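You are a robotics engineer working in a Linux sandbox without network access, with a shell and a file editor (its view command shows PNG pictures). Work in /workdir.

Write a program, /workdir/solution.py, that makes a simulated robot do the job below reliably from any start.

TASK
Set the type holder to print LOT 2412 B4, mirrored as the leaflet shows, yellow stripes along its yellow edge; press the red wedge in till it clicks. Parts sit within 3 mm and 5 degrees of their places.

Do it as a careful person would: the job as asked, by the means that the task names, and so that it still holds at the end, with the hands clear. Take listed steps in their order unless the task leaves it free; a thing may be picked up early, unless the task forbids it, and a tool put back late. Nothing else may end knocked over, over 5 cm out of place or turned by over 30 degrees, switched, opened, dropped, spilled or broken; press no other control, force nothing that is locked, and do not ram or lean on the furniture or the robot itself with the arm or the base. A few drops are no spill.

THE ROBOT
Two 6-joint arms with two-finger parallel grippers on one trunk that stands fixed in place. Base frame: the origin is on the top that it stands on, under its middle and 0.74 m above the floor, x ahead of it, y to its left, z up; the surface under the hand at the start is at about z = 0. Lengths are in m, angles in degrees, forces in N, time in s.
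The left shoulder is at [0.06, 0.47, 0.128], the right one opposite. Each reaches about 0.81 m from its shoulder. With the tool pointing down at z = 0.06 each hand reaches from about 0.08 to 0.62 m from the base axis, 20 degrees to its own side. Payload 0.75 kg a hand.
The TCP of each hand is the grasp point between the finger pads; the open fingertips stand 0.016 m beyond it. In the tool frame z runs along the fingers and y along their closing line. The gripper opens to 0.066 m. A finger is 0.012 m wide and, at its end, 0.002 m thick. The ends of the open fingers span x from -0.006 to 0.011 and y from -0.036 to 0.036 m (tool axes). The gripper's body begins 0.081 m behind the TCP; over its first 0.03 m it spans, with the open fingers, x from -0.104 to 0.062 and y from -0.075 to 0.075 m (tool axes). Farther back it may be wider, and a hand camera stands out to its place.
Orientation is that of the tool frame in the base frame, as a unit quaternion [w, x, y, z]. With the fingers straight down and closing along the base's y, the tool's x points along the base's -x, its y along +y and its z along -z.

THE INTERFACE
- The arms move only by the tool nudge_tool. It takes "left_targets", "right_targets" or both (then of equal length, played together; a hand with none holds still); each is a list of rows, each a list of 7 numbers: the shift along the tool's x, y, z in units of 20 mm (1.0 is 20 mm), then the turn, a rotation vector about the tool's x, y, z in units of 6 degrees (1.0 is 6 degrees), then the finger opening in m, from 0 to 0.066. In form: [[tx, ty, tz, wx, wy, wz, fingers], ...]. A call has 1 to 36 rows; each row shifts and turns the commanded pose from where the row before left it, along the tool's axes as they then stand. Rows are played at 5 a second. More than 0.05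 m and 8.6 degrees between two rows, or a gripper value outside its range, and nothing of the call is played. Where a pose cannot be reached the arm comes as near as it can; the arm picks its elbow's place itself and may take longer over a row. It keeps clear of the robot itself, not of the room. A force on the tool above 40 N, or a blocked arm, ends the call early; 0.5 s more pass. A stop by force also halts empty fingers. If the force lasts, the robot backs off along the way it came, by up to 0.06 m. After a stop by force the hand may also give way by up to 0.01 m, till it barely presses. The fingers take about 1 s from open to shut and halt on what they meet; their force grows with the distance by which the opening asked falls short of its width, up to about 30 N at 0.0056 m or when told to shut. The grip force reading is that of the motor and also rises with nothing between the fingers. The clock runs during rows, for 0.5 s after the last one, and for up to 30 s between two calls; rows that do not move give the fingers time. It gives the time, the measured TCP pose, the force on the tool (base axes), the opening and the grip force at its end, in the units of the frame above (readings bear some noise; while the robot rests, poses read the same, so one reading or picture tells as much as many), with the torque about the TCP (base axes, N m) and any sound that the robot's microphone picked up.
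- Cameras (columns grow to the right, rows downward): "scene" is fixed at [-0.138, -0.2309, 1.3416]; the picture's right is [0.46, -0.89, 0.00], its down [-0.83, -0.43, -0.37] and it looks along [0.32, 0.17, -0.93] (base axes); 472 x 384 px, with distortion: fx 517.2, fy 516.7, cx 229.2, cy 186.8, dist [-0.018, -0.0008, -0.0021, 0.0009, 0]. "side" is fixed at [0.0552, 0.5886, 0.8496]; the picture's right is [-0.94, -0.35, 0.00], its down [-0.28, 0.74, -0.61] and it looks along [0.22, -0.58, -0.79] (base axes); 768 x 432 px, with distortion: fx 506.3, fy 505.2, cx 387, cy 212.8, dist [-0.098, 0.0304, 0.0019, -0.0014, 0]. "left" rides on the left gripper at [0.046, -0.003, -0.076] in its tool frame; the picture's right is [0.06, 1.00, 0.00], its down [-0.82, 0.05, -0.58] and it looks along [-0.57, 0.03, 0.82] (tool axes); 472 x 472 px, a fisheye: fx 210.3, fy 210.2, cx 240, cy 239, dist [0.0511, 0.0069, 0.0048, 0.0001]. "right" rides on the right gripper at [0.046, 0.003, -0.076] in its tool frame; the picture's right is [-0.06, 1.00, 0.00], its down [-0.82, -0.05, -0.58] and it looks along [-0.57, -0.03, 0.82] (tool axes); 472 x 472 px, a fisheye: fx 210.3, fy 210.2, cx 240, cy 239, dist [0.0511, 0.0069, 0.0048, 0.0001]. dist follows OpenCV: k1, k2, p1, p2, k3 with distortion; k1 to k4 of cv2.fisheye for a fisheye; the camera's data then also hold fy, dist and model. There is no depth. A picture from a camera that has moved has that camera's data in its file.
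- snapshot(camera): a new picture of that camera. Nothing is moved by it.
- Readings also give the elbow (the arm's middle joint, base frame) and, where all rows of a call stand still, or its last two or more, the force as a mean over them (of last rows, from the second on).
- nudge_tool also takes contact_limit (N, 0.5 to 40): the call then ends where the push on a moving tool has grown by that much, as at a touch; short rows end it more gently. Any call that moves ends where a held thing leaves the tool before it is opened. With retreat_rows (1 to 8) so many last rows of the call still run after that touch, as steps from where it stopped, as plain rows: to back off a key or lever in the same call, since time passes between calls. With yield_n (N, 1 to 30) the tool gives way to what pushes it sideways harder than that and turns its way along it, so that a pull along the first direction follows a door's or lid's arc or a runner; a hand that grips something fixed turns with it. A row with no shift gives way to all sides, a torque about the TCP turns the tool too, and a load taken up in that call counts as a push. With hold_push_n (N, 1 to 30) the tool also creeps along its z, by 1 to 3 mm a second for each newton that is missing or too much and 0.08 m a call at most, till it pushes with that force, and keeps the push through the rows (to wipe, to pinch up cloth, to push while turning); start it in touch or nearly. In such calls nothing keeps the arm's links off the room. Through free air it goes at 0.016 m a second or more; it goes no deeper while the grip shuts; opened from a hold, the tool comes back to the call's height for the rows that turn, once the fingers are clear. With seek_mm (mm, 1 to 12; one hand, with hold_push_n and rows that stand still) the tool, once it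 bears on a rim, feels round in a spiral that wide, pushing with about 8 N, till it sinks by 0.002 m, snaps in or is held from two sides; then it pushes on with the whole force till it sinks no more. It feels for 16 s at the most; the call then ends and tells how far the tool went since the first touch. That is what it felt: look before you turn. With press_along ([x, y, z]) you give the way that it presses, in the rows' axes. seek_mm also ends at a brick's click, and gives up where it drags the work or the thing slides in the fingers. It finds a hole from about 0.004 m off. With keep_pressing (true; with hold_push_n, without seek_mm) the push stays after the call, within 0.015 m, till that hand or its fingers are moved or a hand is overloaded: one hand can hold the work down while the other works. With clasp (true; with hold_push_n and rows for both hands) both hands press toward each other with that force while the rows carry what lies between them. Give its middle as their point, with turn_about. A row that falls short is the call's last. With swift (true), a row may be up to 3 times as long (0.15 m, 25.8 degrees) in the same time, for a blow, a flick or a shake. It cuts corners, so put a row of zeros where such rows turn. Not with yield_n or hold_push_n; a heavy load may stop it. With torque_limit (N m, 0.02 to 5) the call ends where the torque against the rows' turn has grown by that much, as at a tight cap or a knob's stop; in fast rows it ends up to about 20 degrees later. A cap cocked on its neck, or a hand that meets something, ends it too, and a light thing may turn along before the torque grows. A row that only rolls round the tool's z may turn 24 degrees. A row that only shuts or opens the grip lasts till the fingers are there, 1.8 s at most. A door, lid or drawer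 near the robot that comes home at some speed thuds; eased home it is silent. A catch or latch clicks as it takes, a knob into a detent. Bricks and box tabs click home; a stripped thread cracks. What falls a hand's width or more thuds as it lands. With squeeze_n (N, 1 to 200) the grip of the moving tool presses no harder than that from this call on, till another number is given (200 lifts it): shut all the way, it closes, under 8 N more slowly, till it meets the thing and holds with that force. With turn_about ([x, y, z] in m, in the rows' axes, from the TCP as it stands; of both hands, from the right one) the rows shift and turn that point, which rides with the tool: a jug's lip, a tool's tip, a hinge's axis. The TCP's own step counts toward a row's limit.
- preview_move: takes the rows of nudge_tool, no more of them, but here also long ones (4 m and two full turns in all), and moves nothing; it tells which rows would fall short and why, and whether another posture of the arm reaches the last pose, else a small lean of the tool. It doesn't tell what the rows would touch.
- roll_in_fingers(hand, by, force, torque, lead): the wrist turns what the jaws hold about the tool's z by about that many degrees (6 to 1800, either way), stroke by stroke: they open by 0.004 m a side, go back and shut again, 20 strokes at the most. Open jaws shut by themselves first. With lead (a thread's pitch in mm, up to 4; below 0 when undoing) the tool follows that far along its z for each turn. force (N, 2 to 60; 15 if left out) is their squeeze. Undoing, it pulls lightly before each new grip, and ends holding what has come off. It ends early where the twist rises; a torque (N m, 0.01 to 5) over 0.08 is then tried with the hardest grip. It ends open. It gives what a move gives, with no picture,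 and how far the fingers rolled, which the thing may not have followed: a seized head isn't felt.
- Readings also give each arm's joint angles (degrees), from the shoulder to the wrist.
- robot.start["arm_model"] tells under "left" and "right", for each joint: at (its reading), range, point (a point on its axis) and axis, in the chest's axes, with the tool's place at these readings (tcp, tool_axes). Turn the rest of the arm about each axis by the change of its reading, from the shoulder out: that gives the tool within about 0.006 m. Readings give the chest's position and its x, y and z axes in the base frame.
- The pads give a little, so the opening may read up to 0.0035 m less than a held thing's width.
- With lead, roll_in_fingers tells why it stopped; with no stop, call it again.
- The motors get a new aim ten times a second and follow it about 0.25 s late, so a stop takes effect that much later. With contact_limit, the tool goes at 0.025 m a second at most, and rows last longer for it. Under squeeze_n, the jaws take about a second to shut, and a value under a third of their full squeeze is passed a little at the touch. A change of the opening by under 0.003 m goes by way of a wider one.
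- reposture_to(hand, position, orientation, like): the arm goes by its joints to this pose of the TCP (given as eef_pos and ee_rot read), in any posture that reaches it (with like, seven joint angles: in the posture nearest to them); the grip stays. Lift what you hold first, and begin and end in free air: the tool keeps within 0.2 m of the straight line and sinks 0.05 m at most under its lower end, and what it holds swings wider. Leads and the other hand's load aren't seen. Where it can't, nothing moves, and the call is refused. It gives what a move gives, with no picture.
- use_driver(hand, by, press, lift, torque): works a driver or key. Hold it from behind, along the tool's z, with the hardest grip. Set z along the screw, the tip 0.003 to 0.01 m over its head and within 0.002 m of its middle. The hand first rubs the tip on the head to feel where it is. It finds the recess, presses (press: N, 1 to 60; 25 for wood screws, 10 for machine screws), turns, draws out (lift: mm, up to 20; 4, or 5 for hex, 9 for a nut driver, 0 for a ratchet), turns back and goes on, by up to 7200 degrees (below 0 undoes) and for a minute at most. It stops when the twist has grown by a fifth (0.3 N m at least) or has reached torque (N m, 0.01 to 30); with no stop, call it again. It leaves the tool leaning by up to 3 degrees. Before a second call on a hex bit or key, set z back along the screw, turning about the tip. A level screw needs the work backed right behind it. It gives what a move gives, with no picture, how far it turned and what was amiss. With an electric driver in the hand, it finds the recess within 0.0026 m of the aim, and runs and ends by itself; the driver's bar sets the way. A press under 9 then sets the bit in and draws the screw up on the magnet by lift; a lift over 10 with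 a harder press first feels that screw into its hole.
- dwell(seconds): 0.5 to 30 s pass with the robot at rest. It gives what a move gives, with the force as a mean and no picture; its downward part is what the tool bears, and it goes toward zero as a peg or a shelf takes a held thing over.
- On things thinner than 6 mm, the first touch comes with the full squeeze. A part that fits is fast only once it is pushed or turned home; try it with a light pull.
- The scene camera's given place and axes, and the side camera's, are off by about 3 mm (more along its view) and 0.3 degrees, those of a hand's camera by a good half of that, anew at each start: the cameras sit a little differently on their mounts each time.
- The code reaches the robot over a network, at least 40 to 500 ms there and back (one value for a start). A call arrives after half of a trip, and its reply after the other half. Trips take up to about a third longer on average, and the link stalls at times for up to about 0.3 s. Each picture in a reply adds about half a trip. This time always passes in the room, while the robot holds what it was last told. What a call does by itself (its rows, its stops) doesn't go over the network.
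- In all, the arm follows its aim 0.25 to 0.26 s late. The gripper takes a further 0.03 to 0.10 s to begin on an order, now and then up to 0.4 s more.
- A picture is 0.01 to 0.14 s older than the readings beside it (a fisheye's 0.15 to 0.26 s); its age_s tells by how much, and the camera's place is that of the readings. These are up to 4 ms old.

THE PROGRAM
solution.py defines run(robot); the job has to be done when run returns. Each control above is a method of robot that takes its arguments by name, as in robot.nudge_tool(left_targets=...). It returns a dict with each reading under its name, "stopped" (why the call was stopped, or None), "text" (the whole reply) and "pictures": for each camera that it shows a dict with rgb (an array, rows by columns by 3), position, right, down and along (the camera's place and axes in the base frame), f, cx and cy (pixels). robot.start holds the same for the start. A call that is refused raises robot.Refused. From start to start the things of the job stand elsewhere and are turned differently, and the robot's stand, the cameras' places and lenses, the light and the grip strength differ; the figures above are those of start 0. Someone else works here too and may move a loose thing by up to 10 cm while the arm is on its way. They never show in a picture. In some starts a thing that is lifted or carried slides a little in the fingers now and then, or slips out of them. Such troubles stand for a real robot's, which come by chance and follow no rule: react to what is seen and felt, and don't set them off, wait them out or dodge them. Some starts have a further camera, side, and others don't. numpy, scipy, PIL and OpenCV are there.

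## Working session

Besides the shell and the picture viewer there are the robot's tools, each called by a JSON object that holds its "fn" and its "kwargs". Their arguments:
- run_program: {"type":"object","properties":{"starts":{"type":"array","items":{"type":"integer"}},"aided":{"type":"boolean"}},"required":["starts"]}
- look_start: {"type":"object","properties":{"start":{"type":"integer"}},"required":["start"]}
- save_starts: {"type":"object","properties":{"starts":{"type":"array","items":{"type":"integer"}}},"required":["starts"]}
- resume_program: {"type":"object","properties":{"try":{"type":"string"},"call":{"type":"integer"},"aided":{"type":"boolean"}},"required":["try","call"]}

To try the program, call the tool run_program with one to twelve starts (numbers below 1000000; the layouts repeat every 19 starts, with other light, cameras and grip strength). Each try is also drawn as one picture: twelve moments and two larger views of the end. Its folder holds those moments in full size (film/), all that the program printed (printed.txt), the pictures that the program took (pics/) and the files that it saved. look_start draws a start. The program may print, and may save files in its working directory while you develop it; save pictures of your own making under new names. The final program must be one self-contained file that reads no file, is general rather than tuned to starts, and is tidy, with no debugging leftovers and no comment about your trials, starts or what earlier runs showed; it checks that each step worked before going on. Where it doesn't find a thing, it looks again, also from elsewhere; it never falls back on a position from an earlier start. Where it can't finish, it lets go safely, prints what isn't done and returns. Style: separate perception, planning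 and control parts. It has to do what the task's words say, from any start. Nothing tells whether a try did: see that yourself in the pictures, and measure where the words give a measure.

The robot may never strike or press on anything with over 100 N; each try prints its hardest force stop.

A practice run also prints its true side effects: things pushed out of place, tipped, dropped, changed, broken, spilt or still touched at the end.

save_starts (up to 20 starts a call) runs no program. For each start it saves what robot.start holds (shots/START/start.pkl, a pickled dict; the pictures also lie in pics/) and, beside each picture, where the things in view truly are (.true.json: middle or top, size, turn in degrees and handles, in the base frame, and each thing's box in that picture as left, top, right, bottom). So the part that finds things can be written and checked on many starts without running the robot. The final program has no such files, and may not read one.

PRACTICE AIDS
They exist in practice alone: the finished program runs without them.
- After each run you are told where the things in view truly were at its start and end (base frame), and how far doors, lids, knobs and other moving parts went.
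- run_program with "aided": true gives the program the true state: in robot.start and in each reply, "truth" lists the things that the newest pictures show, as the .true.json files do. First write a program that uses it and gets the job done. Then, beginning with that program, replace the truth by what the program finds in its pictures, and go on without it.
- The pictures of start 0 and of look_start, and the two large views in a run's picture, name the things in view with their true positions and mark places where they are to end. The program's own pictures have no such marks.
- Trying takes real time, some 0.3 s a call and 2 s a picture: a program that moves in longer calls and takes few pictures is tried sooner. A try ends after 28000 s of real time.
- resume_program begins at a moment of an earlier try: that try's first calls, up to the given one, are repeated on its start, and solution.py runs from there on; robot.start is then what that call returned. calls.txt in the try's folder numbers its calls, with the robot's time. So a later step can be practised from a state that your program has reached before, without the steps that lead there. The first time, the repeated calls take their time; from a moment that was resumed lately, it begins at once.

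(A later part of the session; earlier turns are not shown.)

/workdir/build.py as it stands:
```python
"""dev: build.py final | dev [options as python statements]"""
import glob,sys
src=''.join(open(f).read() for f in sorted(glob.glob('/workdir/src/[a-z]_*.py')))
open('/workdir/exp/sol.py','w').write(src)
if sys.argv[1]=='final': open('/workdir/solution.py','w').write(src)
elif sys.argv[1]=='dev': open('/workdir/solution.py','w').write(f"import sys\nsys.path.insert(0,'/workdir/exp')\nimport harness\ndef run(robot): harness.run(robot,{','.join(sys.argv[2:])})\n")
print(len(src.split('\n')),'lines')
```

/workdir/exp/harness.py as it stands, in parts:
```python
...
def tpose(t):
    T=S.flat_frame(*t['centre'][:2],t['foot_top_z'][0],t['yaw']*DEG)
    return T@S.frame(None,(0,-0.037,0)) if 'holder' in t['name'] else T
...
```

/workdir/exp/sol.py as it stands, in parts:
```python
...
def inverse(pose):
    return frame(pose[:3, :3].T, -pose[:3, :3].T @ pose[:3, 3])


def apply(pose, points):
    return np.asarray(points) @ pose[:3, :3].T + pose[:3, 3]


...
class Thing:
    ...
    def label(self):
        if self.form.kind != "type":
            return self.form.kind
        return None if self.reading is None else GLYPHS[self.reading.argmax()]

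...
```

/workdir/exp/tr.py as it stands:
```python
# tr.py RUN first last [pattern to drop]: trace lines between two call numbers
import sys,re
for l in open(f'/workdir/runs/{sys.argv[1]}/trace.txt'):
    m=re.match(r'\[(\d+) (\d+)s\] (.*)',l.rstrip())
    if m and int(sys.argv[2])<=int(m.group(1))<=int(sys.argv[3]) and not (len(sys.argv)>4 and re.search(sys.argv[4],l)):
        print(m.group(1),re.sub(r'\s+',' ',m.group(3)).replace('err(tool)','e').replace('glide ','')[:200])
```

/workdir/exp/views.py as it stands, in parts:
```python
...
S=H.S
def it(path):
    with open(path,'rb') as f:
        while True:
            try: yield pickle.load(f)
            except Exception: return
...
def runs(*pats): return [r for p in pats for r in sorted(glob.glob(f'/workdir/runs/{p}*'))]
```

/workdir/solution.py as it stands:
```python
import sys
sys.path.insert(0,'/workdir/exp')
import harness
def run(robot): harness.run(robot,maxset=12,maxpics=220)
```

{"fn": "run_program", "kwargs": {"starts": [107,108,109,110,111,112,113,115,119,121,127,128], "aided": true}}

```text
start 107: the program ran to its end; ended at 1014 s after 565 calls; force stops 0; side effects: none; picture: runs/023_start107/film.png
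truly, at the start (base frame, m): type holder middle [0.342, 0.068, 0.011], turned -57.0 degrees; letter l type middle [0.183, -0.319, 0.011], turned -68.0 degrees; letter o type middle [0.485, 0.32, 0.011], turned 55.0 degrees; letter t type middle [0.452, 0.252, 0.011], turned -8.0 degrees; brass space middle [0.122, 0.155, 0.009], turned -146.0 degrees; figure two type middle [0.206, -0.098, 0.011], turned 10.0 degrees; figure four type middle [0.188, 0.024, 0.011], turned -29.0 degrees; figure one type middle [0.213, 0.487, 0.011], turned -178.0 degrees; figure two type middle [0.436, -0.218, 0.011], turned 85.0 degrees; brass space middle [0.225, 0.333, 0.009], turned -170.0 degrees; letter b type middle [0.133, 0.269, 0.011], turned -127.0 degrees; figure four type middle [0.474, -0.172, 0.011], turned 94.0 degrees; lock wedge middle [0.103, -0.109, 0.013], turned -4.0 degrees; figure three type middle [0.281, -0.135, 0.016], turned -90.0 degrees; figure seven type middle [0.343, 0.295, 0.016], turned -90.0 degrees; figure eight type middle [0.281, 0.255, 0.016], turned -90.0 degrees
truly, at the end (base frame, m): type holder middle [0.342, 0.068, 0.011], turned -57.0 degrees; letter l type middle [0.355, -0.022, 0.025], turned -57.0 degrees; letter o type middle [0.346, -0.009, 0.025], turned -57.0 degrees; letter t type middle [0.338, 0.005, 0.025], turned -57.0 degrees; brass space middle [0.331, 0.015, 0.023], turned 123.0 degrees; figure two type middle [0.324, 0.026, 0.025], turned -57.0 degrees; figure four type middle [0.315, 0.04, 0.025], turned -57.0 degrees; figure one type middle [0.306, 0.053, 0.025], turned -57.0 degrees; figure two type middle [0.298, 0.067, 0.025], turned -57.0 degrees; brass space middle [0.291, 0.078, 0.023], turned -57.0 degrees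; letter b type middle [0.284, 0.089, 0.025], turned -57.0 degrees; figure four type middle [0.275, 0.102, 0.025], turned -57.0 degrees; lock wedge middle [0.266, 0.117, 0.027], turned -57.0 degrees; type case middle [0.312, 0.315, 0.005], turned -90.0 degrees; figure seven type middle [0.343, 0.295, 0.016], turned -90.0 degrees; figure eight type middle [0.281, 0.255, 0.016], turned -90.0 degrees
[565] Done: the row is set and the wedge has clicked.
[565] end real 1496s cpu 156s pics 122

start 108: the program ran to its end; ended at 774 s after 512 calls; force stops 0; side effects: none; picture: runs/023_start108/film.png
truly, at the start (base frame, m): type holder middle [0.188, -0.054, 0.011], turned 173.0 degrees; letter l type middle [0.445, -0.231, 0.008], turned -174.0 degrees; letter o type middle [0.192, 0.084, 0.011], turned 173.0 degrees; letter t type middle [0.19, 0.13, 0.011], turned -116.0 degrees; brass space middle [0.434, -0.129, 0.009], turned 7.0 degrees; figure two type middle [0.23, -0.519, 0.011], turned 103.0 degrees; figure four type middle [0.376, -0.157, 0.011], turned 155.0 degrees; figure one type middle [0.314, 0.329, 0.011], turned 110.0 degrees; figure two type middle [0.379, -0.377, 0.016], turned -130.0 degrees; brass space middle [0.196, 0.212, 0.009], turned 174.0 degrees; letter b type middle [0.433, 0.143, 0.011], turned 107.0 degrees; figure four type middle [0.36, -0.09, 0.011], turned 153.0 degrees; lock wedge middle [0.187, -0.309, 0.013], turned -50.0 degrees; figure seven type middle [0.343, 0.145, 0.016], turned -90.0 degrees; figure eight type middle [0.281, 0.105, 0.016], turned -90.0 degrees; type case middle [0.312, 0.165, 0.005], turned -90.0 degrees
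truly, at the end (base frame, m): type holder middle [0.188, -0.054, 0.011], turned 173.0 degrees; letter l type middle [0.11, -0.008, 0.025], turned 173.0 degrees; letter o type middle [0.126, -0.01, 0.025], turned 173.0 degrees; letter t type middle [0.142, -0.011, 0.025], turned 174.0 degrees; brass space middle [0.228, -0.021, 0.023], turned 174.0 degrees; figure two type middle [0.216, -0.02, 0.025], turned 174.0 degrees; figure four type middle [0.257, -0.025, 0.025], turned 174.0 degrees; figure one type middle [0.2, -0.018, 0.025], turned 174.0 degrees; figure two type middle [0.168, -0.014, 0.025], turned 174.0 degrees; brass space middle [0.155, -0.013, 0.023], turned -6.0 degrees; letter b type middle [0.241, -0.023, 0.025], turned 174.0 degrees; figure four type middle [0.184, -0.016, 0.025], turned 174.0 degrees; lock wedge middle [0.275, -0.026, 0.027], turned -6.0 degrees; figure five type middle [0.313, -0.319, 0.016], turned -90.0 degrees; type case middle [0.344, -0.299, 0.005], turned -90.0 degrees; figure three type middle [0.313, -0.239, 0.016], turned -90.0 degrees
[512] Done: the row is set and the wedge has clicked.
[512] end real 1304s cpu 142s pics 107

start 109: the program ran to its end; ended at 1018 s after 548 calls; force stops 0; side effects: none; picture: runs/023_start109/film.png
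truly, at the start (base frame, m): type holder middle [0.335, 0.01, 0.011], turned -90.0 degrees; letter l type middle [0.184, -0.053, 0.011], turned -22.0 degrees; letter o type middle [0.418, 0.162, 0.008], turned -155.0 degrees; letter t type middle [0.088, 0.141, 0.011], turned 4.0 degrees; brass space middle [0.231, 0.062, 0.009], turned -142.0 degrees; figure two type middle [0.422, -0.172, 0.011], turned -65.0 degrees; figure four type middle [0.16, -0.347, 0.011], turned 92.0 degrees; figure one type middle [0.095, 0.067, 0.011], turned 84.0 degrees; figure two type middle [0.201, -0.124, 0.011], turned -2.0 degrees; brass space middle [0.17, 0.02, 0.009], turned -119.0 degrees; letter b type middle [0.241, 0.422, 0.011], turned 91.0 degrees; figure four type middle [0.357, -0.19, 0.016], turned -54.0 degrees; lock wedge middle [0.432, -0.033, 0.013], turned -177.0 degrees; figure three type middle [0.281, -0.185, 0.016], turned -90.0 degrees; type case middle [0.312, -0.245, 0.005], turned -90.0 degrees; figure five type middle [0.281, -0.265, 0.016], turned -90.0 degrees
truly, at the end (base frame, m): type holder middle [0.335, 0.01, 0.011], turned -90.0 degrees; letter l type middle [0.297, -0.073, 0.025], turned -90.0 degrees; letter o type middle [0.297, -0.057, 0.025], turned -90.0 degrees; letter t type middle [0.297, -0.041, 0.025], turned -90.0 degrees; brass space middle [0.297, -0.028, 0.023], turned 90.0 degrees; figure two type middle [0.297, 0.033, 0.025], turned -90.0 degrees; figure four type middle [0.297, 0.075, 0.025], turned -90.0 degrees; figure one type middle [0.297, 0.017, 0.025], turned -90.0 degrees; figure two type middle [0.297, -0.015, 0.025], turned -90.0 degrees; brass space middle [0.297, 0.046, 0.023], turned 90.0 degrees; letter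 b type middle [0.297, 0.059, 0.025], turned -90.0 degrees; figure four type middle [0.297, 0.001, 0.025], turned -90.0 degrees; lock wedge middle [0.297, 0.092, 0.027], turned -90.0 degrees; figure five type middle [0.281, -0.265, 0.016], turned -90.0 degrees; type case middle [0.312, 0.265, 0.005], turned -90.0 degrees; figure seven type middle [0.343, 0.245, 0.016], turned -90.0 degrees
[455] Trying again: the fingers do not get round the piece
[548] Done: the row is set and the wedge has clicked.
[548] end real 1582s cpu 192s pics 122

start 110: the program ran to its end; ended at 762 s after 400 calls; force stops 0; side effects: none; picture: runs/023_start110/film.png
truly, at the start (base frame, m): type holder middle [0.335, -0.09, 0.011], turned -90.0 degrees; letter l type middle [0.202, -0.106, 0.011], turned 14.0 degrees; letter o type middle [0.367, 0.102, 0.016], turned 26.0 degrees; letter t type middle [0.124, 0.305, 0.011], turned 113.0 degrees; brass space middle [0.325, 0.313, 0.009], turned 128.0 degrees; figure two type middle [0.46, -0.231, 0.011], turned 104.0 degrees; figure four type middle [0.499, -0.42, 0.011], turned 127.0 degrees; figure one type middle [0.237, -0.004, 0.011], turned -150.0 degrees; figure two type middle [0.431, -0.127, 0.011], turned -62.0 degrees; brass space middle [0.512, 0.165, 0.009], turned 109.0 degrees; letter b type middle [0.436, 0.14, 0.011], turned -169.0 degrees; figure four type middle [0.436, -0.024, 0.011], turned -73.0 degrees; lock wedge middle [0.196, -0.426, 0.013], turned -153.0 degrees; figure eight type middle [0.281, 0.105, 0.016], turned -90.0 degrees; figure seven type middle [0.343, 0.145, 0.016], turned -90.0 degrees; type case middle [0.312, 0.165, 0.005], turned -90.0 degrees
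truly, at the end (base frame, m): type holder middle [0.335, -0.09, 0.011], turned -90.0 degrees; letter l type middle [0.297, -0.173, 0.025], turned -90.0 degrees; letter o type middle [0.297, -0.157, 0.025], turned -90.0 degrees; letter t type middle [0.297, -0.141, 0.025], turned -90.0 degrees; brass space middle [0.297, -0.128, 0.023], turned -90.0 degrees; figure two type middle [0.297, -0.067, 0.025], turned -90.0 degrees; figure four type middle [0.297, -0.099, 0.025], turned -90.0 degrees; figure one type middle [0.297, -0.083, 0.025], turned -90.0 degrees; figure two type middle [0.297, -0.115, 0.025], turned -90.0 degrees; brass space middle [0.297, -0.054, 0.023], turned 90.0 degrees; letter b type middle [0.297, -0.041, 0.025], turned -90.0 degrees; figure four type middle [0.297, -0.025, 0.025], turned -90.0 degrees; lock wedge middle [0.297, -0.008, 0.027], turned 90.0 degrees; figure five type middle [0.281, -0.365, 0.016], turned -90.0 degrees; type case middle [0.312, -0.345, 0.005], turned -90.0 degrees; figure three type middle [0.281, -0.285, 0.016], turned -90.0 degrees
[364] Trying again: the right arm did not get there (out of reach)
[400] Done: the row is set and the wedge has clicked.
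[400] end real 1220s cpu 140s pics 101

start 111: the program ran to its end; ended at 853 s after 370 calls; force stops 0; side effects: none; picture: runs/023_start111/film.png
truly, at the start (base frame, m): type holder middle [0.165, -0.017, 0.011], turned 92.0 degrees; letter l type middle [0.393, 0.121, 0.011], turned -99.0 degrees; letter o type middle [0.197, 0.134, 0.011], turned -72.0 degrees; letter t type middle [0.431, 0.274, 0.011], turned -32.0 degrees; brass space middle [0.344, 0.06, 0.009], turned 150.0 degrees; figure two type middle [0.343, -0.031, 0.011], turned -115.0 degrees; figure four type middle [0.427, -0.226, 0.011], turned 117.0 degrees; figure one type middle [0.169, 0.285, 0.011], turned -141.0 degrees; figure two type middle [0.439, -0.312, 0.011], turned 30.0 degrees; brass space middle [0.109, 0.129, 0.009], turned 102.0 degrees; letter b type middle [0.384, 0.013, 0.011], turned 64.0 degrees; figure four type middle [0.304, -0.099, 0.011], turned 145.0 degrees; lock wedge middle [0.17, -0.173, 0.013], turned -134.0 degrees; figure three type middle [0.281, -0.185, 0.016], turned -90.0 degrees; type case middle [0.312, -0.245, 0.005], turned -90.0 degrees; figure five type middle [0.281, -0.265, 0.016], turned -90.0 degrees
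truly, at the end (base frame, m): type holder middle [0.165, -0.017, 0.011], turned 92.0 degrees; letter l type middle [0.199, 0.067, 0.025], turned 92.0 degrees; letter o type middle [0.199, 0.051, 0.025], turned 92.0 degrees; letter t type middle [0.2, 0.035, 0.025], turned 92.0 degrees; brass space middle [0.201, 0.022, 0.023], turned 92.0 degrees; figure two type middle [0.201, 0.009, 0.025], turned 92.0 degrees; figure four type middle [0.205, -0.081, 0.025], turned 92.0 degrees; figure one type middle [0.202, -0.023, 0.025], turned 92.0 degrees; figure two type middle [0.203, -0.039, 0.025], turned 92.0 degrees; brass space middle [0.203, -0.052, 0.023], turned 92.0 degrees; letter b type middle [0.204, -0.065, 0.025], turned 92.0 degrees; figure four type middle [0.202, -0.007, 0.025], turned 92.0 degrees; lock wedge middle [0.206, -0.098, 0.027], turned -87.0 degrees; figure five type middle [0.281, -0.265, 0.016], turned -90.0 degrees; type case middle [0.312, 0.265, 0.005], turned -90.0 degrees; figure seven type middle [0.343, 0.245, 0.016], turned -90.0 degrees
[370] Done: the row is set and the wedge has clicked.
[370] end real 1280s cpu 125s pics 94

start 112: the program ran to its end; ended at 913 s after 446 calls; force stops 0; side effects: none; picture: runs/023_start112/film.png
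truly, at the start (base frame, m): type holder middle [0.226, 0.002, 0.011], turned -87.0 degrees; letter l type middle [0.329, -0.092, 0.011], turned 54.0 degrees; letter o type middle [0.26, 0.423, 0.011], turned -119.0 degrees; letter t type middle [0.032, 0.126, 0.011], turned 77.0 degrees; brass space middle [0.347, 0.169, 0.009], turned -169.0 degrees; figure two type middle [0.26, -0.258, 0.016], turned 31.0 degrees; figure four type middle [0.329, 0.048, 0.011], turned -14.0 degrees; figure one type middle [0.363, 0.096, 0.011], turned 6.0 degrees; figure two type middle [0.092, -0.343, 0.011], turned -176.0 degrees; brass space middle [0.099, -0.02, 0.009], turned 107.0 degrees; letter b type middle [0.065, 0.181, 0.011], turned 148.0 degrees; figure four type middle [0.425, -0.308, 0.011], turned -140.0 degrees; lock wedge middle [0.347, -0.199, 0.013], turned -45.0 degrees; leaflet middle [0.5, 0.026, 0.133], turned -88.0 degrees; type case middle [0.212, -0.245, 0.005], turned -90.0 degrees; figure seven type middle [0.243, 0.245, 0.016], turned -90.0 degrees
truly, at the end (base frame, m): type holder middle [0.226, 0.002, 0.011], turned -87.0 degrees; letter l type middle [0.194, -0.083, 0.025], turned -87.0 degrees; letter o type middle [0.193, -0.067, 0.025], turned -87.0 degrees; letter t type middle [0.192, -0.051, 0.025], turned -87.0 degrees; brass space middle [0.187, 0.036, 0.023], turned 93.0 degrees; figure two type middle [0.19, -0.025, 0.025], turned -87.0 degrees; figure four type middle [0.185, 0.065, 0.025], turned -87.0 degrees; figure one type middle [0.189, 0.007, 0.025], turned -87.0 degrees; figure two type middle [0.188, 0.023, 0.025], turned -87.0 degrees; brass space middle [0.191, -0.038, 0.023], turned -87.0 degrees; letter b type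 middle [0.186, 0.049, 0.025], turned -87.0 degrees; figure four type middle [0.19, -0.009, 0.025], turned -87.0 degrees; lock wedge middle [0.185, 0.082, 0.027], turned 93.0 degrees; desk calendar middle [0.547, -0.43, 0.065], turned -105.0 degrees; pen pot middle [0.557, 0.43, 0.049], turned -90.0 degrees; figure seven type middle [0.243, 0.245, 0.016], turned -90.0 degrees
[155] Trying again: the fingers do not get round the piece
[446] Done: the row is set and the wedge has clicked.
[446] end real 1421s cpu 168s pics 106

start 113: the program ran to its end; ended at 750 s after 405 calls; force stops 0; side effects: none; picture: runs/023_start113/film.png
truly, at the start (base frame, m): type holder middle [0.311, 0.022, 0.011], turned -95.0 degrees; letter l type middle [0.113, -0.076, 0.011], turned 97.0 degrees; letter o type middle [0.163, 0.192, 0.011], turned 116.0 degrees; letter t type middle [0.498, 0.286, 0.011], turned 100.0 degrees; brass space middle [0.211, -0.003, 0.009], turned 12.0 degrees; figure two type middle [0.145, 0.03, 0.011], turned 90.0 degrees; figure four type middle [0.41, -0.365, 0.011], turned -170.0 degrees; figure one type middle [0.488, 0.235, 0.011], turned 152.0 degrees; figure two type middle [0.112, -0.311, 0.011], turned 79.0 degrees; brass space middle [0.088, 0.117, 0.009], turned 60.0 degrees; letter b type middle [0.082, 0.354, 0.011], turned 69.0 degrees; figure four type middle [0.28, -0.115, 0.011], turned -105.0 degrees; lock wedge middle [0.084, -0.136, 0.013], turned 126.0 degrees; figure three type middle [0.231, -0.185, 0.016], turned -90.0 degrees; figure seven type middle [0.289, 0.232, 0.016], turned -89.0 degrees; figure eight type middle [0.228, 0.19, 0.016], turned -89.0 degrees
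truly, at the end (base frame, m): type holder middle [0.31, 0.021, 0.011], turned -95.0 degrees; letter l type middle [0.266, -0.058, 0.025], turned -95.0 degrees; letter o type middle [0.268, -0.042, 0.025], turned -95.0 degrees; letter t type middle [0.269, -0.026, 0.025], turned -95.0 degrees; brass space middle [0.276, 0.06, 0.023], turned -94.0 degrees; figure two type middle [0.271, 0.0, 0.025], turned -94.0 degrees; figure four type middle [0.278, 0.089, 0.025], turned -94.0 degrees; figure one type middle [0.274, 0.032, 0.025], turned -94.0 degrees; figure two type middle [0.275, 0.047, 0.025], turned -94.0 degrees; brass space middle [0.27, -0.013, 0.023], turned 85.0 degrees; letter b type middle [0.277, 0.073, 0.025], turned -94.0 degrees; figure four type middle [0.272, 0.016, 0.025], turned -94.0 degrees; lock wedge middle [0.28, 0.107, 0.027], turned 86.0 degrees; figure five type middle [0.231, -0.265, 0.016], turned -90.0 degrees; type case middle [0.257, 0.251, 0.005], turned -89.0 degrees; figure seven type middle [0.289, 0.232, 0.016], turned -89.0 degrees
[292] Trying again: the left arm did not get there (out of reach)
[405] Done: the row is set and the wedge has clicked.
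[405] end real 1222s cpu 139s pics 96

start 115: the program ran to its end; ended at 948 s after 453 calls; force stops 0; side effects: none; picture: runs/023_start115/film.png
truly, at the start (base frame, m): type holder middle [0.346, 0.077, 0.011], turned 98.0 degrees; letter l type middle [0.38, -0.178, 0.011], turned 156.0 degrees; letter o type middle [0.245, 0.494, 0.011], turned -166.0 degrees; letter t type middle [0.407, 0.384, 0.011], turned -139.0 degrees; brass space middle [0.208, 0.155, 0.009], turned -88.0 degrees; figure two type middle [0.128, -0.023, 0.011], turned -101.0 degrees; figure four type middle [0.338, -0.383, 0.011], turned 121.0 degrees; figure one type middle [0.05, 0.241, 0.011], turned 138.0 degrees; figure two type middle [0.011, -0.09, 0.011], turned -131.0 degrees; brass space middle [0.283, 0.244, 0.014], turned 70.0 degrees; letter b type middle [0.17, 0.047, 0.011], turned -13.0 degrees; figure four type middle [0.41, -0.07, 0.011], turned 73.0 degrees; lock wedge middle [0.046, -0.278, 0.013], turned 67.0 degrees; figure seven type middle [0.303, 0.288, 0.016], turned -93.0 degrees; figure eight type middle [0.239, 0.25, 0.016], turned -93.0 degrees; type case middle [0.273, 0.309, 0.005], turned -93.0 degrees
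truly, at the end (base frame, m): type holder middle [0.346, 0.077, 0.011], turned 98.0 degrees; letter l type middle [0.371, 0.164, 0.025], turned 98.0 degrees; letter o type middle [0.373, 0.148, 0.025], turned 98.0 degrees; letter t type middle [0.376, 0.133, 0.025], turned 98.0 degrees; brass space middle [0.378, 0.12, 0.023], turned -82.0 degrees; figure two type middle [0.38, 0.107, 0.025], turned 98.0 degrees; figure four type middle [0.393, 0.018, 0.025], turned 98.0 degrees; figure one type middle [0.384, 0.075, 0.025], turned 98.0 degrees; figure two type middle [0.387, 0.06, 0.025], turned 98.0 degrees; brass space middle [0.388, 0.047, 0.023], turned -82.0 degrees; letter b type middle [0.39, 0.034, 0.025], turned 98.0 degrees; figure four type middle [0.382, 0.091, 0.025], turned 98.0 degrees; lock wedge middle [0.395, 0.001, 0.027], turned -81.0 degrees; type case middle [0.273, 0.309, 0.005], turned -93.0 degrees; figure seven type middle [0.303, 0.288, 0.016], turned -93.0 degrees; figure eight type middle [0.239, 0.251, 0.016], turned -93.0 degrees
[453] Done: the row is set and the wedge has clicked.
[453] end real 1466s cpu 155s pics 106

start 119: the program ran to its end; ended at 987 s after 516 calls; force stops 0; side effects: none; picture: runs/023_start119/film.png
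truly, at the start (base frame, m): type holder middle [0.33, 0.008, 0.011], turned -177.0 degrees; letter l type middle [0.087, -0.114, 0.011], turned -138.0 degrees; letter o type middle [0.305, 0.104, 0.011], turned 82.0 degrees; letter t type middle [0.201, 0.316, 0.008], turned 38.0 degrees; brass space middle [0.107, 0.212, 0.009], turned 60.0 degrees; figure two type middle [0.397, -0.277, 0.016], turned 179.0 degrees; figure four type middle [0.386, -0.437, 0.011], turned 166.0 degrees; figure one type middle [0.447, 0.223, 0.011], turned -39.0 degrees; figure two type middle [0.323, -0.358, 0.011], turned -133.0 degrees; brass space middle [0.196, 0.105, 0.009], turned 21.0 degrees; letter b type middle [0.134, 0.06, 0.011], turned 12.0 degrees; figure four type middle [0.401, -0.361, 0.011], turned 145.0 degrees; lock wedge middle [0.134, -0.306, 0.013], turned -175.0 degrees; figure five type middle [0.327, -0.224, 0.016], turned -93.0 degrees; type case middle [0.359, -0.205, 0.005], turned -93.0 degrees; figure three type middle [0.331, -0.144, 0.016], turned -93.0 degrees
truly, at the end (base frame, m): type holder middle [0.33, 0.008, 0.011], turned -177.0 degrees; letter l type middle [0.245, 0.041, 0.025], turned -177.0 degrees; letter o type middle [0.261, 0.042, 0.025], turned -177.0 degrees; letter t type middle [0.277, 0.043, 0.025], turned -177.0 degrees; brass space middle [0.29, 0.043, 0.023], turned -177.0 degrees; figure two type middle [0.351, 0.046, 0.025], turned -177.0 degrees; figure four type middle [0.393, 0.048, 0.025], turned -178.0 degrees; figure one type middle [0.335, 0.045, 0.025], turned -177.0 degrees; figure two type middle [0.303, 0.044, 0.025], turned -177.0 degrees; brass space middle [0.364, 0.047, 0.023], turned -178.0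 degrees; letter b type middle [0.377, 0.047, 0.025], turned -178.0 degrees; figure four type middle [0.319, 0.044, 0.025], turned -177.0 degrees; lock wedge middle [0.41, 0.049, 0.027], turned -177.0 degrees; type case middle [0.312, 0.265, 0.005], turned -90.0 degrees; figure seven type middle [0.343, 0.245, 0.016], turned -90.0 degrees; figure five type middle [0.327, -0.224, 0.016], turned -93.0 degrees
[516] Done: the row is set and the wedge has clicked.
[516] end real 1460s cpu 148s pics 112

start 121: the program ran to its end; ended at 927 s after 454 calls; force stops 0; side effects: none; picture: runs/023_start121/film.png
truly, at the start (base frame, m): type holder middle [0.335, -0.022, 0.011], turned -93.0 degrees; letter l type middle [0.279, -0.328, 0.016], turned 99.0 degrees; letter o type middle [0.192, 0.214, 0.011], turned 130.0 degrees; letter t type middle [0.301, 0.421, 0.011], turned -121.0 degrees; brass space middle [0.205, -0.038, 0.009], turned -146.0 degrees; figure two type middle [0.399, -0.273, 0.008], turned -7.0 degrees; figure four type middle [0.191, -0.425, 0.011], turned 121.0 degrees; figure one type middle [0.159, 0.115, 0.011], turned -67.0 degrees; figure two type middle [0.541, -0.298, 0.011], turned -74.0 degrees; brass space middle [0.462, 0.329, 0.009], turned 92.0 degrees; letter b type middle [0.132, 0.311, 0.011], turned -62.0 degrees; figure four type middle [0.446, 0.028, 0.011], turned -142.0 degrees; lock wedge middle [0.43, -0.109, 0.013], turned 170.0 degrees; figure seven type middle [0.343, 0.245, 0.016], turned -90.0 degrees; figure three type middle [0.262, -0.193, 0.016], turned -86.0 degrees; figure eight type middle [0.281, 0.205, 0.016], turned -90.0 degrees
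truly, at the end (base frame, m): type holder middle [0.335, -0.022, 0.011], turned -93.0 degrees; letter l type middle [0.293, -0.103, 0.025], turned -93.0 degrees; letter o type middle [0.294, -0.087, 0.025], turned -93.0 degrees; letter t type middle [0.295, -0.071, 0.025], turned -93.0 degrees; brass space middle [0.295, -0.058, 0.023], turned 87.0 degrees; figure two type middle [0.298, 0.003, 0.025], turned -93.0 degrees; figure four type middle [0.297, -0.029, 0.025], turned -93.0 degrees; figure one type middle [0.297, -0.013, 0.025], turned -93.0 degrees; figure two type middle [0.296, -0.045, 0.025], turned -93.0 degrees; brass space middle [0.299, 0.016, 0.023], turned -93.0 degrees; letter b type middle [0.299, 0.029, 0.025], turned -93.0 degrees; figure four type middle [0.3, 0.045, 0.025], turned -93.0 degrees; lock wedge middle [0.301, 0.063, 0.027], turned -93.0 degrees; figure five type middle [0.267, -0.273, 0.016], turned -86.0 degrees; type case middle [0.312, 0.265, 0.005], turned -90.0 degrees; figure seven type middle [0.343, 0.245, 0.016], turned -90.0 degrees
[57] Trying again: the fingers do not get round the piece
[454] Done: the row is set and the wedge has clicked.
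[454] end real 1435s cpu 165s pics 114

start 127: the program ran to its end; ended at 916 s after 511 calls; force stops 0; side effects: none; picture: runs/023_start127/film.png
truly, at the start (base frame, m): type holder middle [0.188, -0.054, 0.011], turned 173.0 degrees; letter l type middle [0.445, -0.231, 0.008], turned -174.0 degrees; letter o type middle [0.192, 0.084, 0.011], turned 173.0 degrees; letter t type middle [0.19, 0.13, 0.011], turned -116.0 degrees; brass space middle [0.434, -0.129, 0.009], turned 7.0 degrees; figure two type middle [0.23, -0.519, 0.011], turned 103.0 degrees; figure four type middle [0.376, -0.157, 0.011], turned 155.0 degrees; figure one type middle [0.314, 0.329, 0.011], turned 110.0 degrees; figure two type middle [0.379, -0.377, 0.016], turned -130.0 degrees; brass space middle [0.196, 0.212, 0.009], turned 174.0 degrees; letter b type middle [0.433, 0.143, 0.011], turned 107.0 degrees; figure four type middle [0.36, -0.09, 0.011], turned 153.0 degrees; lock wedge middle [0.187, -0.309, 0.013], turned -50.0 degrees; figure seven type middle [0.343, 0.145, 0.016], turned -90.0 degrees; figure eight type middle [0.281, 0.105, 0.016], turned -90.0 degrees; type case middle [0.312, 0.165, 0.005], turned -90.0 degrees
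truly, at the end (base frame, m): type holder middle [0.188, -0.054, 0.011], turned 173.0 degrees; letter l type middle [0.11, -0.008, 0.025], turned 173.0 degrees; letter o type middle [0.126, -0.01, 0.025], turned 173.0 degrees; letter t type middle [0.142, -0.011, 0.025], turned 173.0 degrees; brass space middle [0.229, -0.021, 0.023], turned 174.0 degrees; figure two type middle [0.216, -0.02, 0.025], turned 174.0 degrees; figure four type middle [0.184, -0.016, 0.025], turned 174.0 degrees; figure one type middle [0.2, -0.018, 0.025], turned 174.0 degrees; figure two type middle [0.168, -0.014, 0.025], turned 174.0 degrees; brass space middle [0.155, -0.013, 0.023], turned -7.0 degrees; letter b type middle [0.242, -0.023, 0.025], turned 174.0 degrees; figure four type middle [0.257, -0.025, 0.025], turned 174.0 degrees; lock wedge middle [0.275, -0.027, 0.027], turned -6.0 degrees; figure five type middle [0.313, -0.319, 0.016], turned -90.0 degrees; type case middle [0.344, -0.299, 0.005], turned -90.0 degrees; figure three type middle [0.313, -0.239, 0.016], turned -90.0 degrees
[511] Done: the row is set and the wedge has clicked.
[511] end real 1399s cpu 145s pics 108

start 128: the program ran to its end; ended at 888 s after 543 calls; force stops 0; side effects: none; picture: runs/023_start128/film.png
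truly, at the start (base frame, m): type holder middle [0.334, 0.01, 0.011], turned -90.0 degrees; letter l type middle [0.184, -0.052, 0.011], turned -22.0 degrees; letter o type middle [0.418, 0.162, 0.008], turned -155.0 degrees; letter t type middle [0.088, 0.141, 0.011], turned 4.0 degrees; brass space middle [0.231, 0.062, 0.009], turned -142.0 degrees; figure two type middle [0.422, -0.172, 0.011], turned -65.0 degrees; figure four type middle [0.16, -0.347, 0.011], turned 92.0 degrees; figure one type middle [0.095, 0.068, 0.011], turned 84.0 degrees; figure two type middle [0.201, -0.124, 0.011], turned -2.0 degrees; brass space middle [0.17, 0.02, 0.009], turned -119.0 degrees; letter b type middle [0.241, 0.422, 0.011], turned 91.0 degrees; figure four type middle [0.357, -0.19, 0.016], turned -54.0 degrees; lock wedge middle [0.432, -0.032, 0.013], turned -177.0 degrees; figure three type middle [0.281, -0.185, 0.016], turned -90.0 degrees; type case middle [0.312, -0.245, 0.005], turned -90.0 degrees; figure five type middle [0.281, -0.265, 0.016], turned -90.0 degrees
truly, at the end (base frame, m): type holder middle [0.334, 0.01, 0.011], turned -90.0 degrees; letter l type middle [0.297, -0.073, 0.025], turned -90.0 degrees; letter o type middle [0.297, -0.057, 0.025], turned -90.0 degrees; letter t type middle [0.297, -0.041, 0.025], turned -90.0 degrees; brass space middle [0.297, -0.028, 0.023], turned 90.0 degrees; figure two type middle [0.297, 0.033, 0.025], turned -90.0 degrees; figure four type middle [0.297, 0.075, 0.025], turned -90.0 degrees; figure one type middle [0.297, 0.017, 0.025], turned -90.0 degrees; figure two type middle [0.297, -0.015, 0.025], turned -90.0 degrees; brass space middle [0.297, 0.046, 0.023], turned 90.0 degrees; letter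 b type middle [0.297, 0.059, 0.025], turned -90.0 degrees; figure four type middle [0.297, 0.001, 0.025], turned -90.0 degrees; lock wedge middle [0.297, 0.093, 0.027], turned -90.0 degrees; figure five type middle [0.281, -0.265, 0.016], turned -90.0 degrees; type case middle [0.312, 0.265, 0.005], turned -90.0 degrees; figure seven type middle [0.343, 0.245, 0.016], turned -90.0 degrees
[543] Done: the row is set and the wedge has clicked.
[543] end real 1445s cpu 180s pics 114
```

```bash
cd /workdir; cat > exp/fin.py <<'EOF'
# fin.py RUNPREFIX: last true pose of each row piece in the holder frame (aided logs)
from views import *
np.set_printoptions(precision=1,suppress=True)
for run in runs(*sys.argv[1:]):
    last={}
    for e in it(run+'/log.pkl'):
        tr=e[2].get('truth') if e[0]=='snapshot' else None
        hs=[t for t in tr or [] if 'holder' in t['name']]
        if hs:
            T=S.inverse(H.tpose(hs[0])); row=[(S.apply(T,t['centre'])*1e3,t) for t in tr if H.label(t)]
            row=sorted([(q,t) for q,t in row if abs(q[1])<8 and abs(q[0])<95 and q[2]<30],key=lambda a:-a[0][0])
            if len(row)==12: last=row,hs[0]
    if not last: print(run[-3:],'no full view'); continue
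    row,h=last; q=np.array([r[0] for r in row])
    yaw=[(t['yaw']-h['yaw']+180)%360-180 if H.label(t) not in('space','wedge') else (t['yaw']-h['yaw']+90)%180-90 for _,t in row]
    print(run[-3:],[H.label(t) for _,t in row]==S.ROW,'dx',(q[:,0]-S.SLOTS*1e3).min().round(1),(q[:,0]-S.SLOTS*1e3).max().round(1),'dy',np.abs(q[:,1]).max().round(1),'yaw',np.abs(yaw).max(),'tilt',max(t['tilt'] for _,t in row),'foot',max(t['foot_top_z'][0] for _,t in row))
EOF
cd exp; python3 fin.py 022 023; cd ..; python3 exp/sm.py 023 | sed -E 's/\([4-7]\) //g; s/<[0-9]+ Done.*Fmax/Fmax/; s/\[\[.*//' | cut -c1-520 | grep .
```

```text
100 True dx -1.1 0.2 dy 1.8 yaw 0.0 tilt 0 foot 0.014
101 True dx -1.9 -0.3 dy 0.8 yaw 0.0 tilt 0 foot 0.014
102 True dx -2.1 -0.0 dy 1.4 yaw 0.0 tilt 0 foot 0.014
103 True dx -2.0 0.0 dy 0.0 yaw 0.0 tilt 0 foot 0.014
104 True dx -0.9 0.5 dy 0.6 yaw 0.0 tilt 0 foot 0.014
105 True dx -1.5 1.0 dy 1.3 yaw 0.0 tilt 0 foot 0.014
106 True dx -2.0 0.0 dy 0.0 yaw 0.0 tilt 0 foot 0.014
t95 True dx -2.0 0.0 dy 1.0 yaw 1.0 tilt 0 foot 0.014
t96 True dx -1.8 0.3 dy 1.3 yaw 1.0 tilt 0 foot 0.014
t97 True dx -1.6 0.1 dy 0.6 yaw 1.0 tilt 0 foot 0.014
t98 True dx -2.0 0.0 dy 1.0 yaw 1.0 tilt 0 foot 0.014
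t99 True dx -2.0 0.0 dy 1.0 yaw 0.0 tilt 0 foot 0.014
107 True dx -1.5 0.5 dy 1.6 yaw 0.0 tilt 0 foot 0.014
108 True dx -1.9 0.3 dy 1.4 yaw 1.0 tilt 0 foot 0.014
109 True dx -1.0 0.0 dy 1.0 yaw 0.0 tilt 0 foot 0.014
110 True dx -1.0 0.0 dy 1.0 yaw 0.0 tilt 0 foot 0.014
111 True dx -1.4 -0.2 dy 1.1 yaw 1.0 tilt 0 foot 0.014
112 True dx -1.0 0.2 dy 0.6 yaw 0.0 tilt 0 foot 0.014
113 True dx -2.1 0.1 dy 0.8 yaw 1.0 tilt 0 foot 0.014
115 True dx -1.1 0.5 dy 1.3 yaw 1.0 tilt 0 foot 0.014
119 True dx -1.0 0.2 dy 0.7 yaw 1.0 tilt 0 foot 0.014
121 True dx -2.1 0.1 dy 1.6 yaw 0.0 tilt 0 foot 0.014
127 True dx -2.1 0.0 dy 0.9 yaw 1.0 tilt 0 foot 0.014
128 True dx -2.0 0.0 dy 0.0 yaw 0.0 tilt 0 foot 0.014
023_start107 survey 23[] (0) 48:LR0 74:OL24 (8) 100:OL34>put 118:OR0 148:TL12 183:spaceL12 208:2R12 241:4L0 300:1L0>put 318:1L0 343:2R24 390:spaceL24 415:BL0 447:4R12>put 466:4L0 512:wedgeR0>put 533:wedgeL0 snap Fmax 14 
023_start108 survey 23['L'] (1) 67:None:sideR12>put 96:None:sideL34>put 124:LL0 155:OL0 185:TL0 218:spaceL0 258:2R0 300:4R0 330:1L0 367:2R12 398:spaceR0 427:BL0 454:4R0 483:wedgeR0 snap Fmax 17 
023_start109 survey 22['O'] (0) 48:LR0 123:None:sideL0>put 146:None:sideR34>put 166:OR0 193:TL0 222:spaceL0 248:2R0 276:4R0 322:1L12>put 347:1L0 375:2R12 388:2R0 414:spaceL0 Hmiss#92 442:BL0 <455 Trying again: the fingers do not get round the piece> 456:BL0 486:4R12 516:wedgeR24 snap Fmax 14 
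023_start110 Hmiss#13 survey 19[] (0) 41:LR0 69:OR24 96:TL24 123:spaceL24 149:2R0 176:4R0 201:1R0 226:2R24 251:spaceL12 278:BL0 (8) 310:4L24 (9) 349:wedgeR0 <364 TEXT None ["right hand out of reach, approached as far as the arm can:> <364 Trying again: the right arm did not get there (out of reach)> (3) 369:wedgeR12 snap Fmax 16 
023_start111 survey 17[] (0) 36:LL0 63:OL12 89:TL12 115:spaceL0 141:2R0 166:4R0 192:1L0 218:2R12 243:spaceL0 271:BL12 296:4R24>put 314:4R0 341:wedgeR0 snap Fmax 14 
023_start112 survey 16[] (0) 34:LR12 63:OL0 88:TL0 122:spaceL12>put 141:spaceR0 <155 Trying again: the fingers do not get round the piece> 156:spaceR0 192:2R0 219:4R0 248:1L12 283:2R12>put 304:2R0 330:spaceL12 355:BL0 381:4L12 410:wedgeR12 (2) 416:wedgeR12 snap Fmax 14 
023_start113 survey 16[] (0) 36:LR12 64:OL0 92:TL0 117:spaceL0 143:2L0 170:4R0 198:1L24 226:2R12 252:spaceL0 286:BL20>put <292 TEXT None ["left hand out of reach, approached as far as the arm can: > <292 Trying again: the left arm did not get there (out of reach)> (1) 298:BL34>put 319:BL0 346:4R24 376:wedgeR24 snap Fmax 16 
023_start115 survey 20[] (0) 42:LR0>put 59:LL0 84:OL0 110:TL0 135:spaceL0 176:2L0 207:4R0>put 226:4L0 251:1L0 288:2R24>put 311:2L0 337:spaceL0 363:BL0 391:4R12 423:wedgeR12 snap Fmax 14 
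023_start119 Hmiss#1 survey 22['T'] (0) 46:LR0 73:OL0 (8) 105:None:sideL34>put 122:TL0 148:spaceL0 174:2R12 200:4R12 225:1L0 (9) 271:2R24 299:spaceL0 row:???++++X 327:BL0 364:4R0>put 388:4L0 460:wedgeR0>put 485:wedgeL0 snap Fmax 17 
023_start121 survey 21['2'] (0) 44:LR0 <57 Trying again: the fingers do not get round the piece> 58:LR0 (8) 87:OL12 114:TL12 140:spaceR0 169:2R34>put 187:2R0 224:4R12>put 246:4L0 274:1L0 304:None:sideR34>put 323:2R0 349:spaceL0 376:BL0 400:4R24 row:??????+++X 428:wedgeR12 snap Fmax 11 
023_start127 survey 22['L'] (1) 67:None:sideR12>put 96:None:sideL34>put 126:LL0 156:OL0 188:TL0 224:spaceL0 264:2R0 302:4R0 332:1L0 366:2R12 399:spaceR0 429:BL0 456:4R0 483:wedgeR0 snap Fmax 13 
023_start128 survey 22['O'] (0) 48:LR0 145:None:sideL0>put 167:None:sideR34>put 194:OR0 220:TL0 247:spaceL0 273:2R0 304:4R0 350:1L12>put 375:1L0 400:2R0 426:spaceL0 454:BL0 482:4R12 514:wedgeR24 snap Fmax 13 
```

```bash
cd /workdir; python3 exp/tr.py 023_start110 354 372 'glide|row' | cut -c1-210; echo; python3 exp/tr.py 023_start113 282 302 'glide|row [+?]' | cut -c1-210;  grep -h "TEXT" runs/023_start110/trace.txt | cut -c1-260
```

```text
357 look#94 as_pla r [198 -424 36] d=0.6/0.17 5,wedge
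361 look#95 as_pla r [199 -425 33] d=0.6/0.17 5,wedge
364 PRINT Trying again: the right arm did not get there (out of reach)
365 == advance 11 [-0.5 -0.5 0.0 0.0 -0.5 -0.5 -0.5 -0.5 0.0 -0.5 -0.5] real 1145s cpu 131s
369 pick wedge [195.1 -425.8 0.3 27.0] right lean 12 swing 0 open 42 cost 1.7 -> slot
372 look#96 as_pla r [198 -425 55] d=0.6/0.17 5,wedge

286 pick B [80.5 355.2 2.3 68.3] left lean 20 swing 15 open 40 cost 4.2 -> [180.0 80.0 0.0 90.0] tilt 0
289 look#72 as_pla l [79 347 53] d=0.7/0.16 B
292 TEXT None ["left hand out of reach, approached as far as the arm can: row 2 (row 2: the arm would meet the robot's body; short by 0.004 m and 0.0 degrees)"]
292 PRINT Trying again: the left arm did not get there (out of reach)
293 == advance 9 [0.0 0.0 0.0 0.0 0.0 0.0 -0.5 -0.4 -0.9] real 926s cpu 106s
298 pick B [80.3 355.5 2.2 68.4] left lean 34 swing 15 open 40 cost 5.3 -> [180.0 80.0 0.0 180.0] tilt 0
301 look#73 as_pla l [79 343 51] d=0.6/0.16 B
[364 705s] TEXT None ["right hand out of reach, approached as far as the arm can: row 3 (row 3: the arm would meet the robot's body; short by 0.003 m and 0.0 degrees)"]
[391 743s] TEXT None ['heard: snap']
```

```bash
cd /workdir; python3 build.py final; rm -rf src_bak6; cp -r src src_bak6; cp solution.py exp/final_024.py; head -32 solution.py; echo ...; grep -n "^ *# " solution.py | cut -c1-130 | grep -v -- "-----"; grep -c -- "# -----" solution.py; grep -nE "open\(|truth|pickle|import os|trial|earlier|TODO|debug|imwrite" solution.py; grep -n "print(" solution.py | cut -c1-120; python3 exp/undef.py | grep -v "unused local" | cut -c1-100; awk 'length>130' solution.py | wc -l
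```

```text
2380 lines
"""Sets the type holder to print LOT 2412 B4, and locks the row with the red wedge.

Perception fits boxes to the hand cameras' pictures, reads the glyphs and calibrates the arms on what they see.
Planning chooses grips, places, viewpoints and routes. Control carries them out and checks each step.

A piece's frame lies in the middle of its foot, with x across its face and y from the stripe to the glyph's head.
The holder's frame lies under the middle of its channel, with the row starting at +x and the yellow edge at -y.
"""

import copy
import itertools
import math
import re
from dataclasses import dataclass, field, replace

import cv2
import numpy as np
from scipy.spatial.transform import Rotation

MM = 1e-3
DEG = np.pi / 180
X, Y, Z = np.eye(3)
IDENTITY, HALF_TURN = np.eye(4), np.diag([-1.0, -1.0, 1.0, 1.0])


# ---------------------------------------------------------------- geometry

def turn(vector):
    """Rotation matrix of a rotation vector."""
    return cv2.Rodrigues(np.asarray(vector, float))[0]


...
1216:# Room that the arms keep out of: the robot's own stand, the back of the table and its far corners.
14
2302:                print(f"Setting '{label}' anew")
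2346:                print("Trying again:", setback)
2364:                print("While withdrawing:", trouble)
2377:        print("Stopped:", reason)
2379:    print("Not done: " + ", ".join(job.undone()) if job.undone() else "Done: the row is set and the wedge has click
unused globals {'LIGHT', 'run'}
attrs not defined {'sliding_window_view': 576, 'product': 1022, 'as_rotvec': 38, 'as_matrix': 263, '
defs never read set()
0
```

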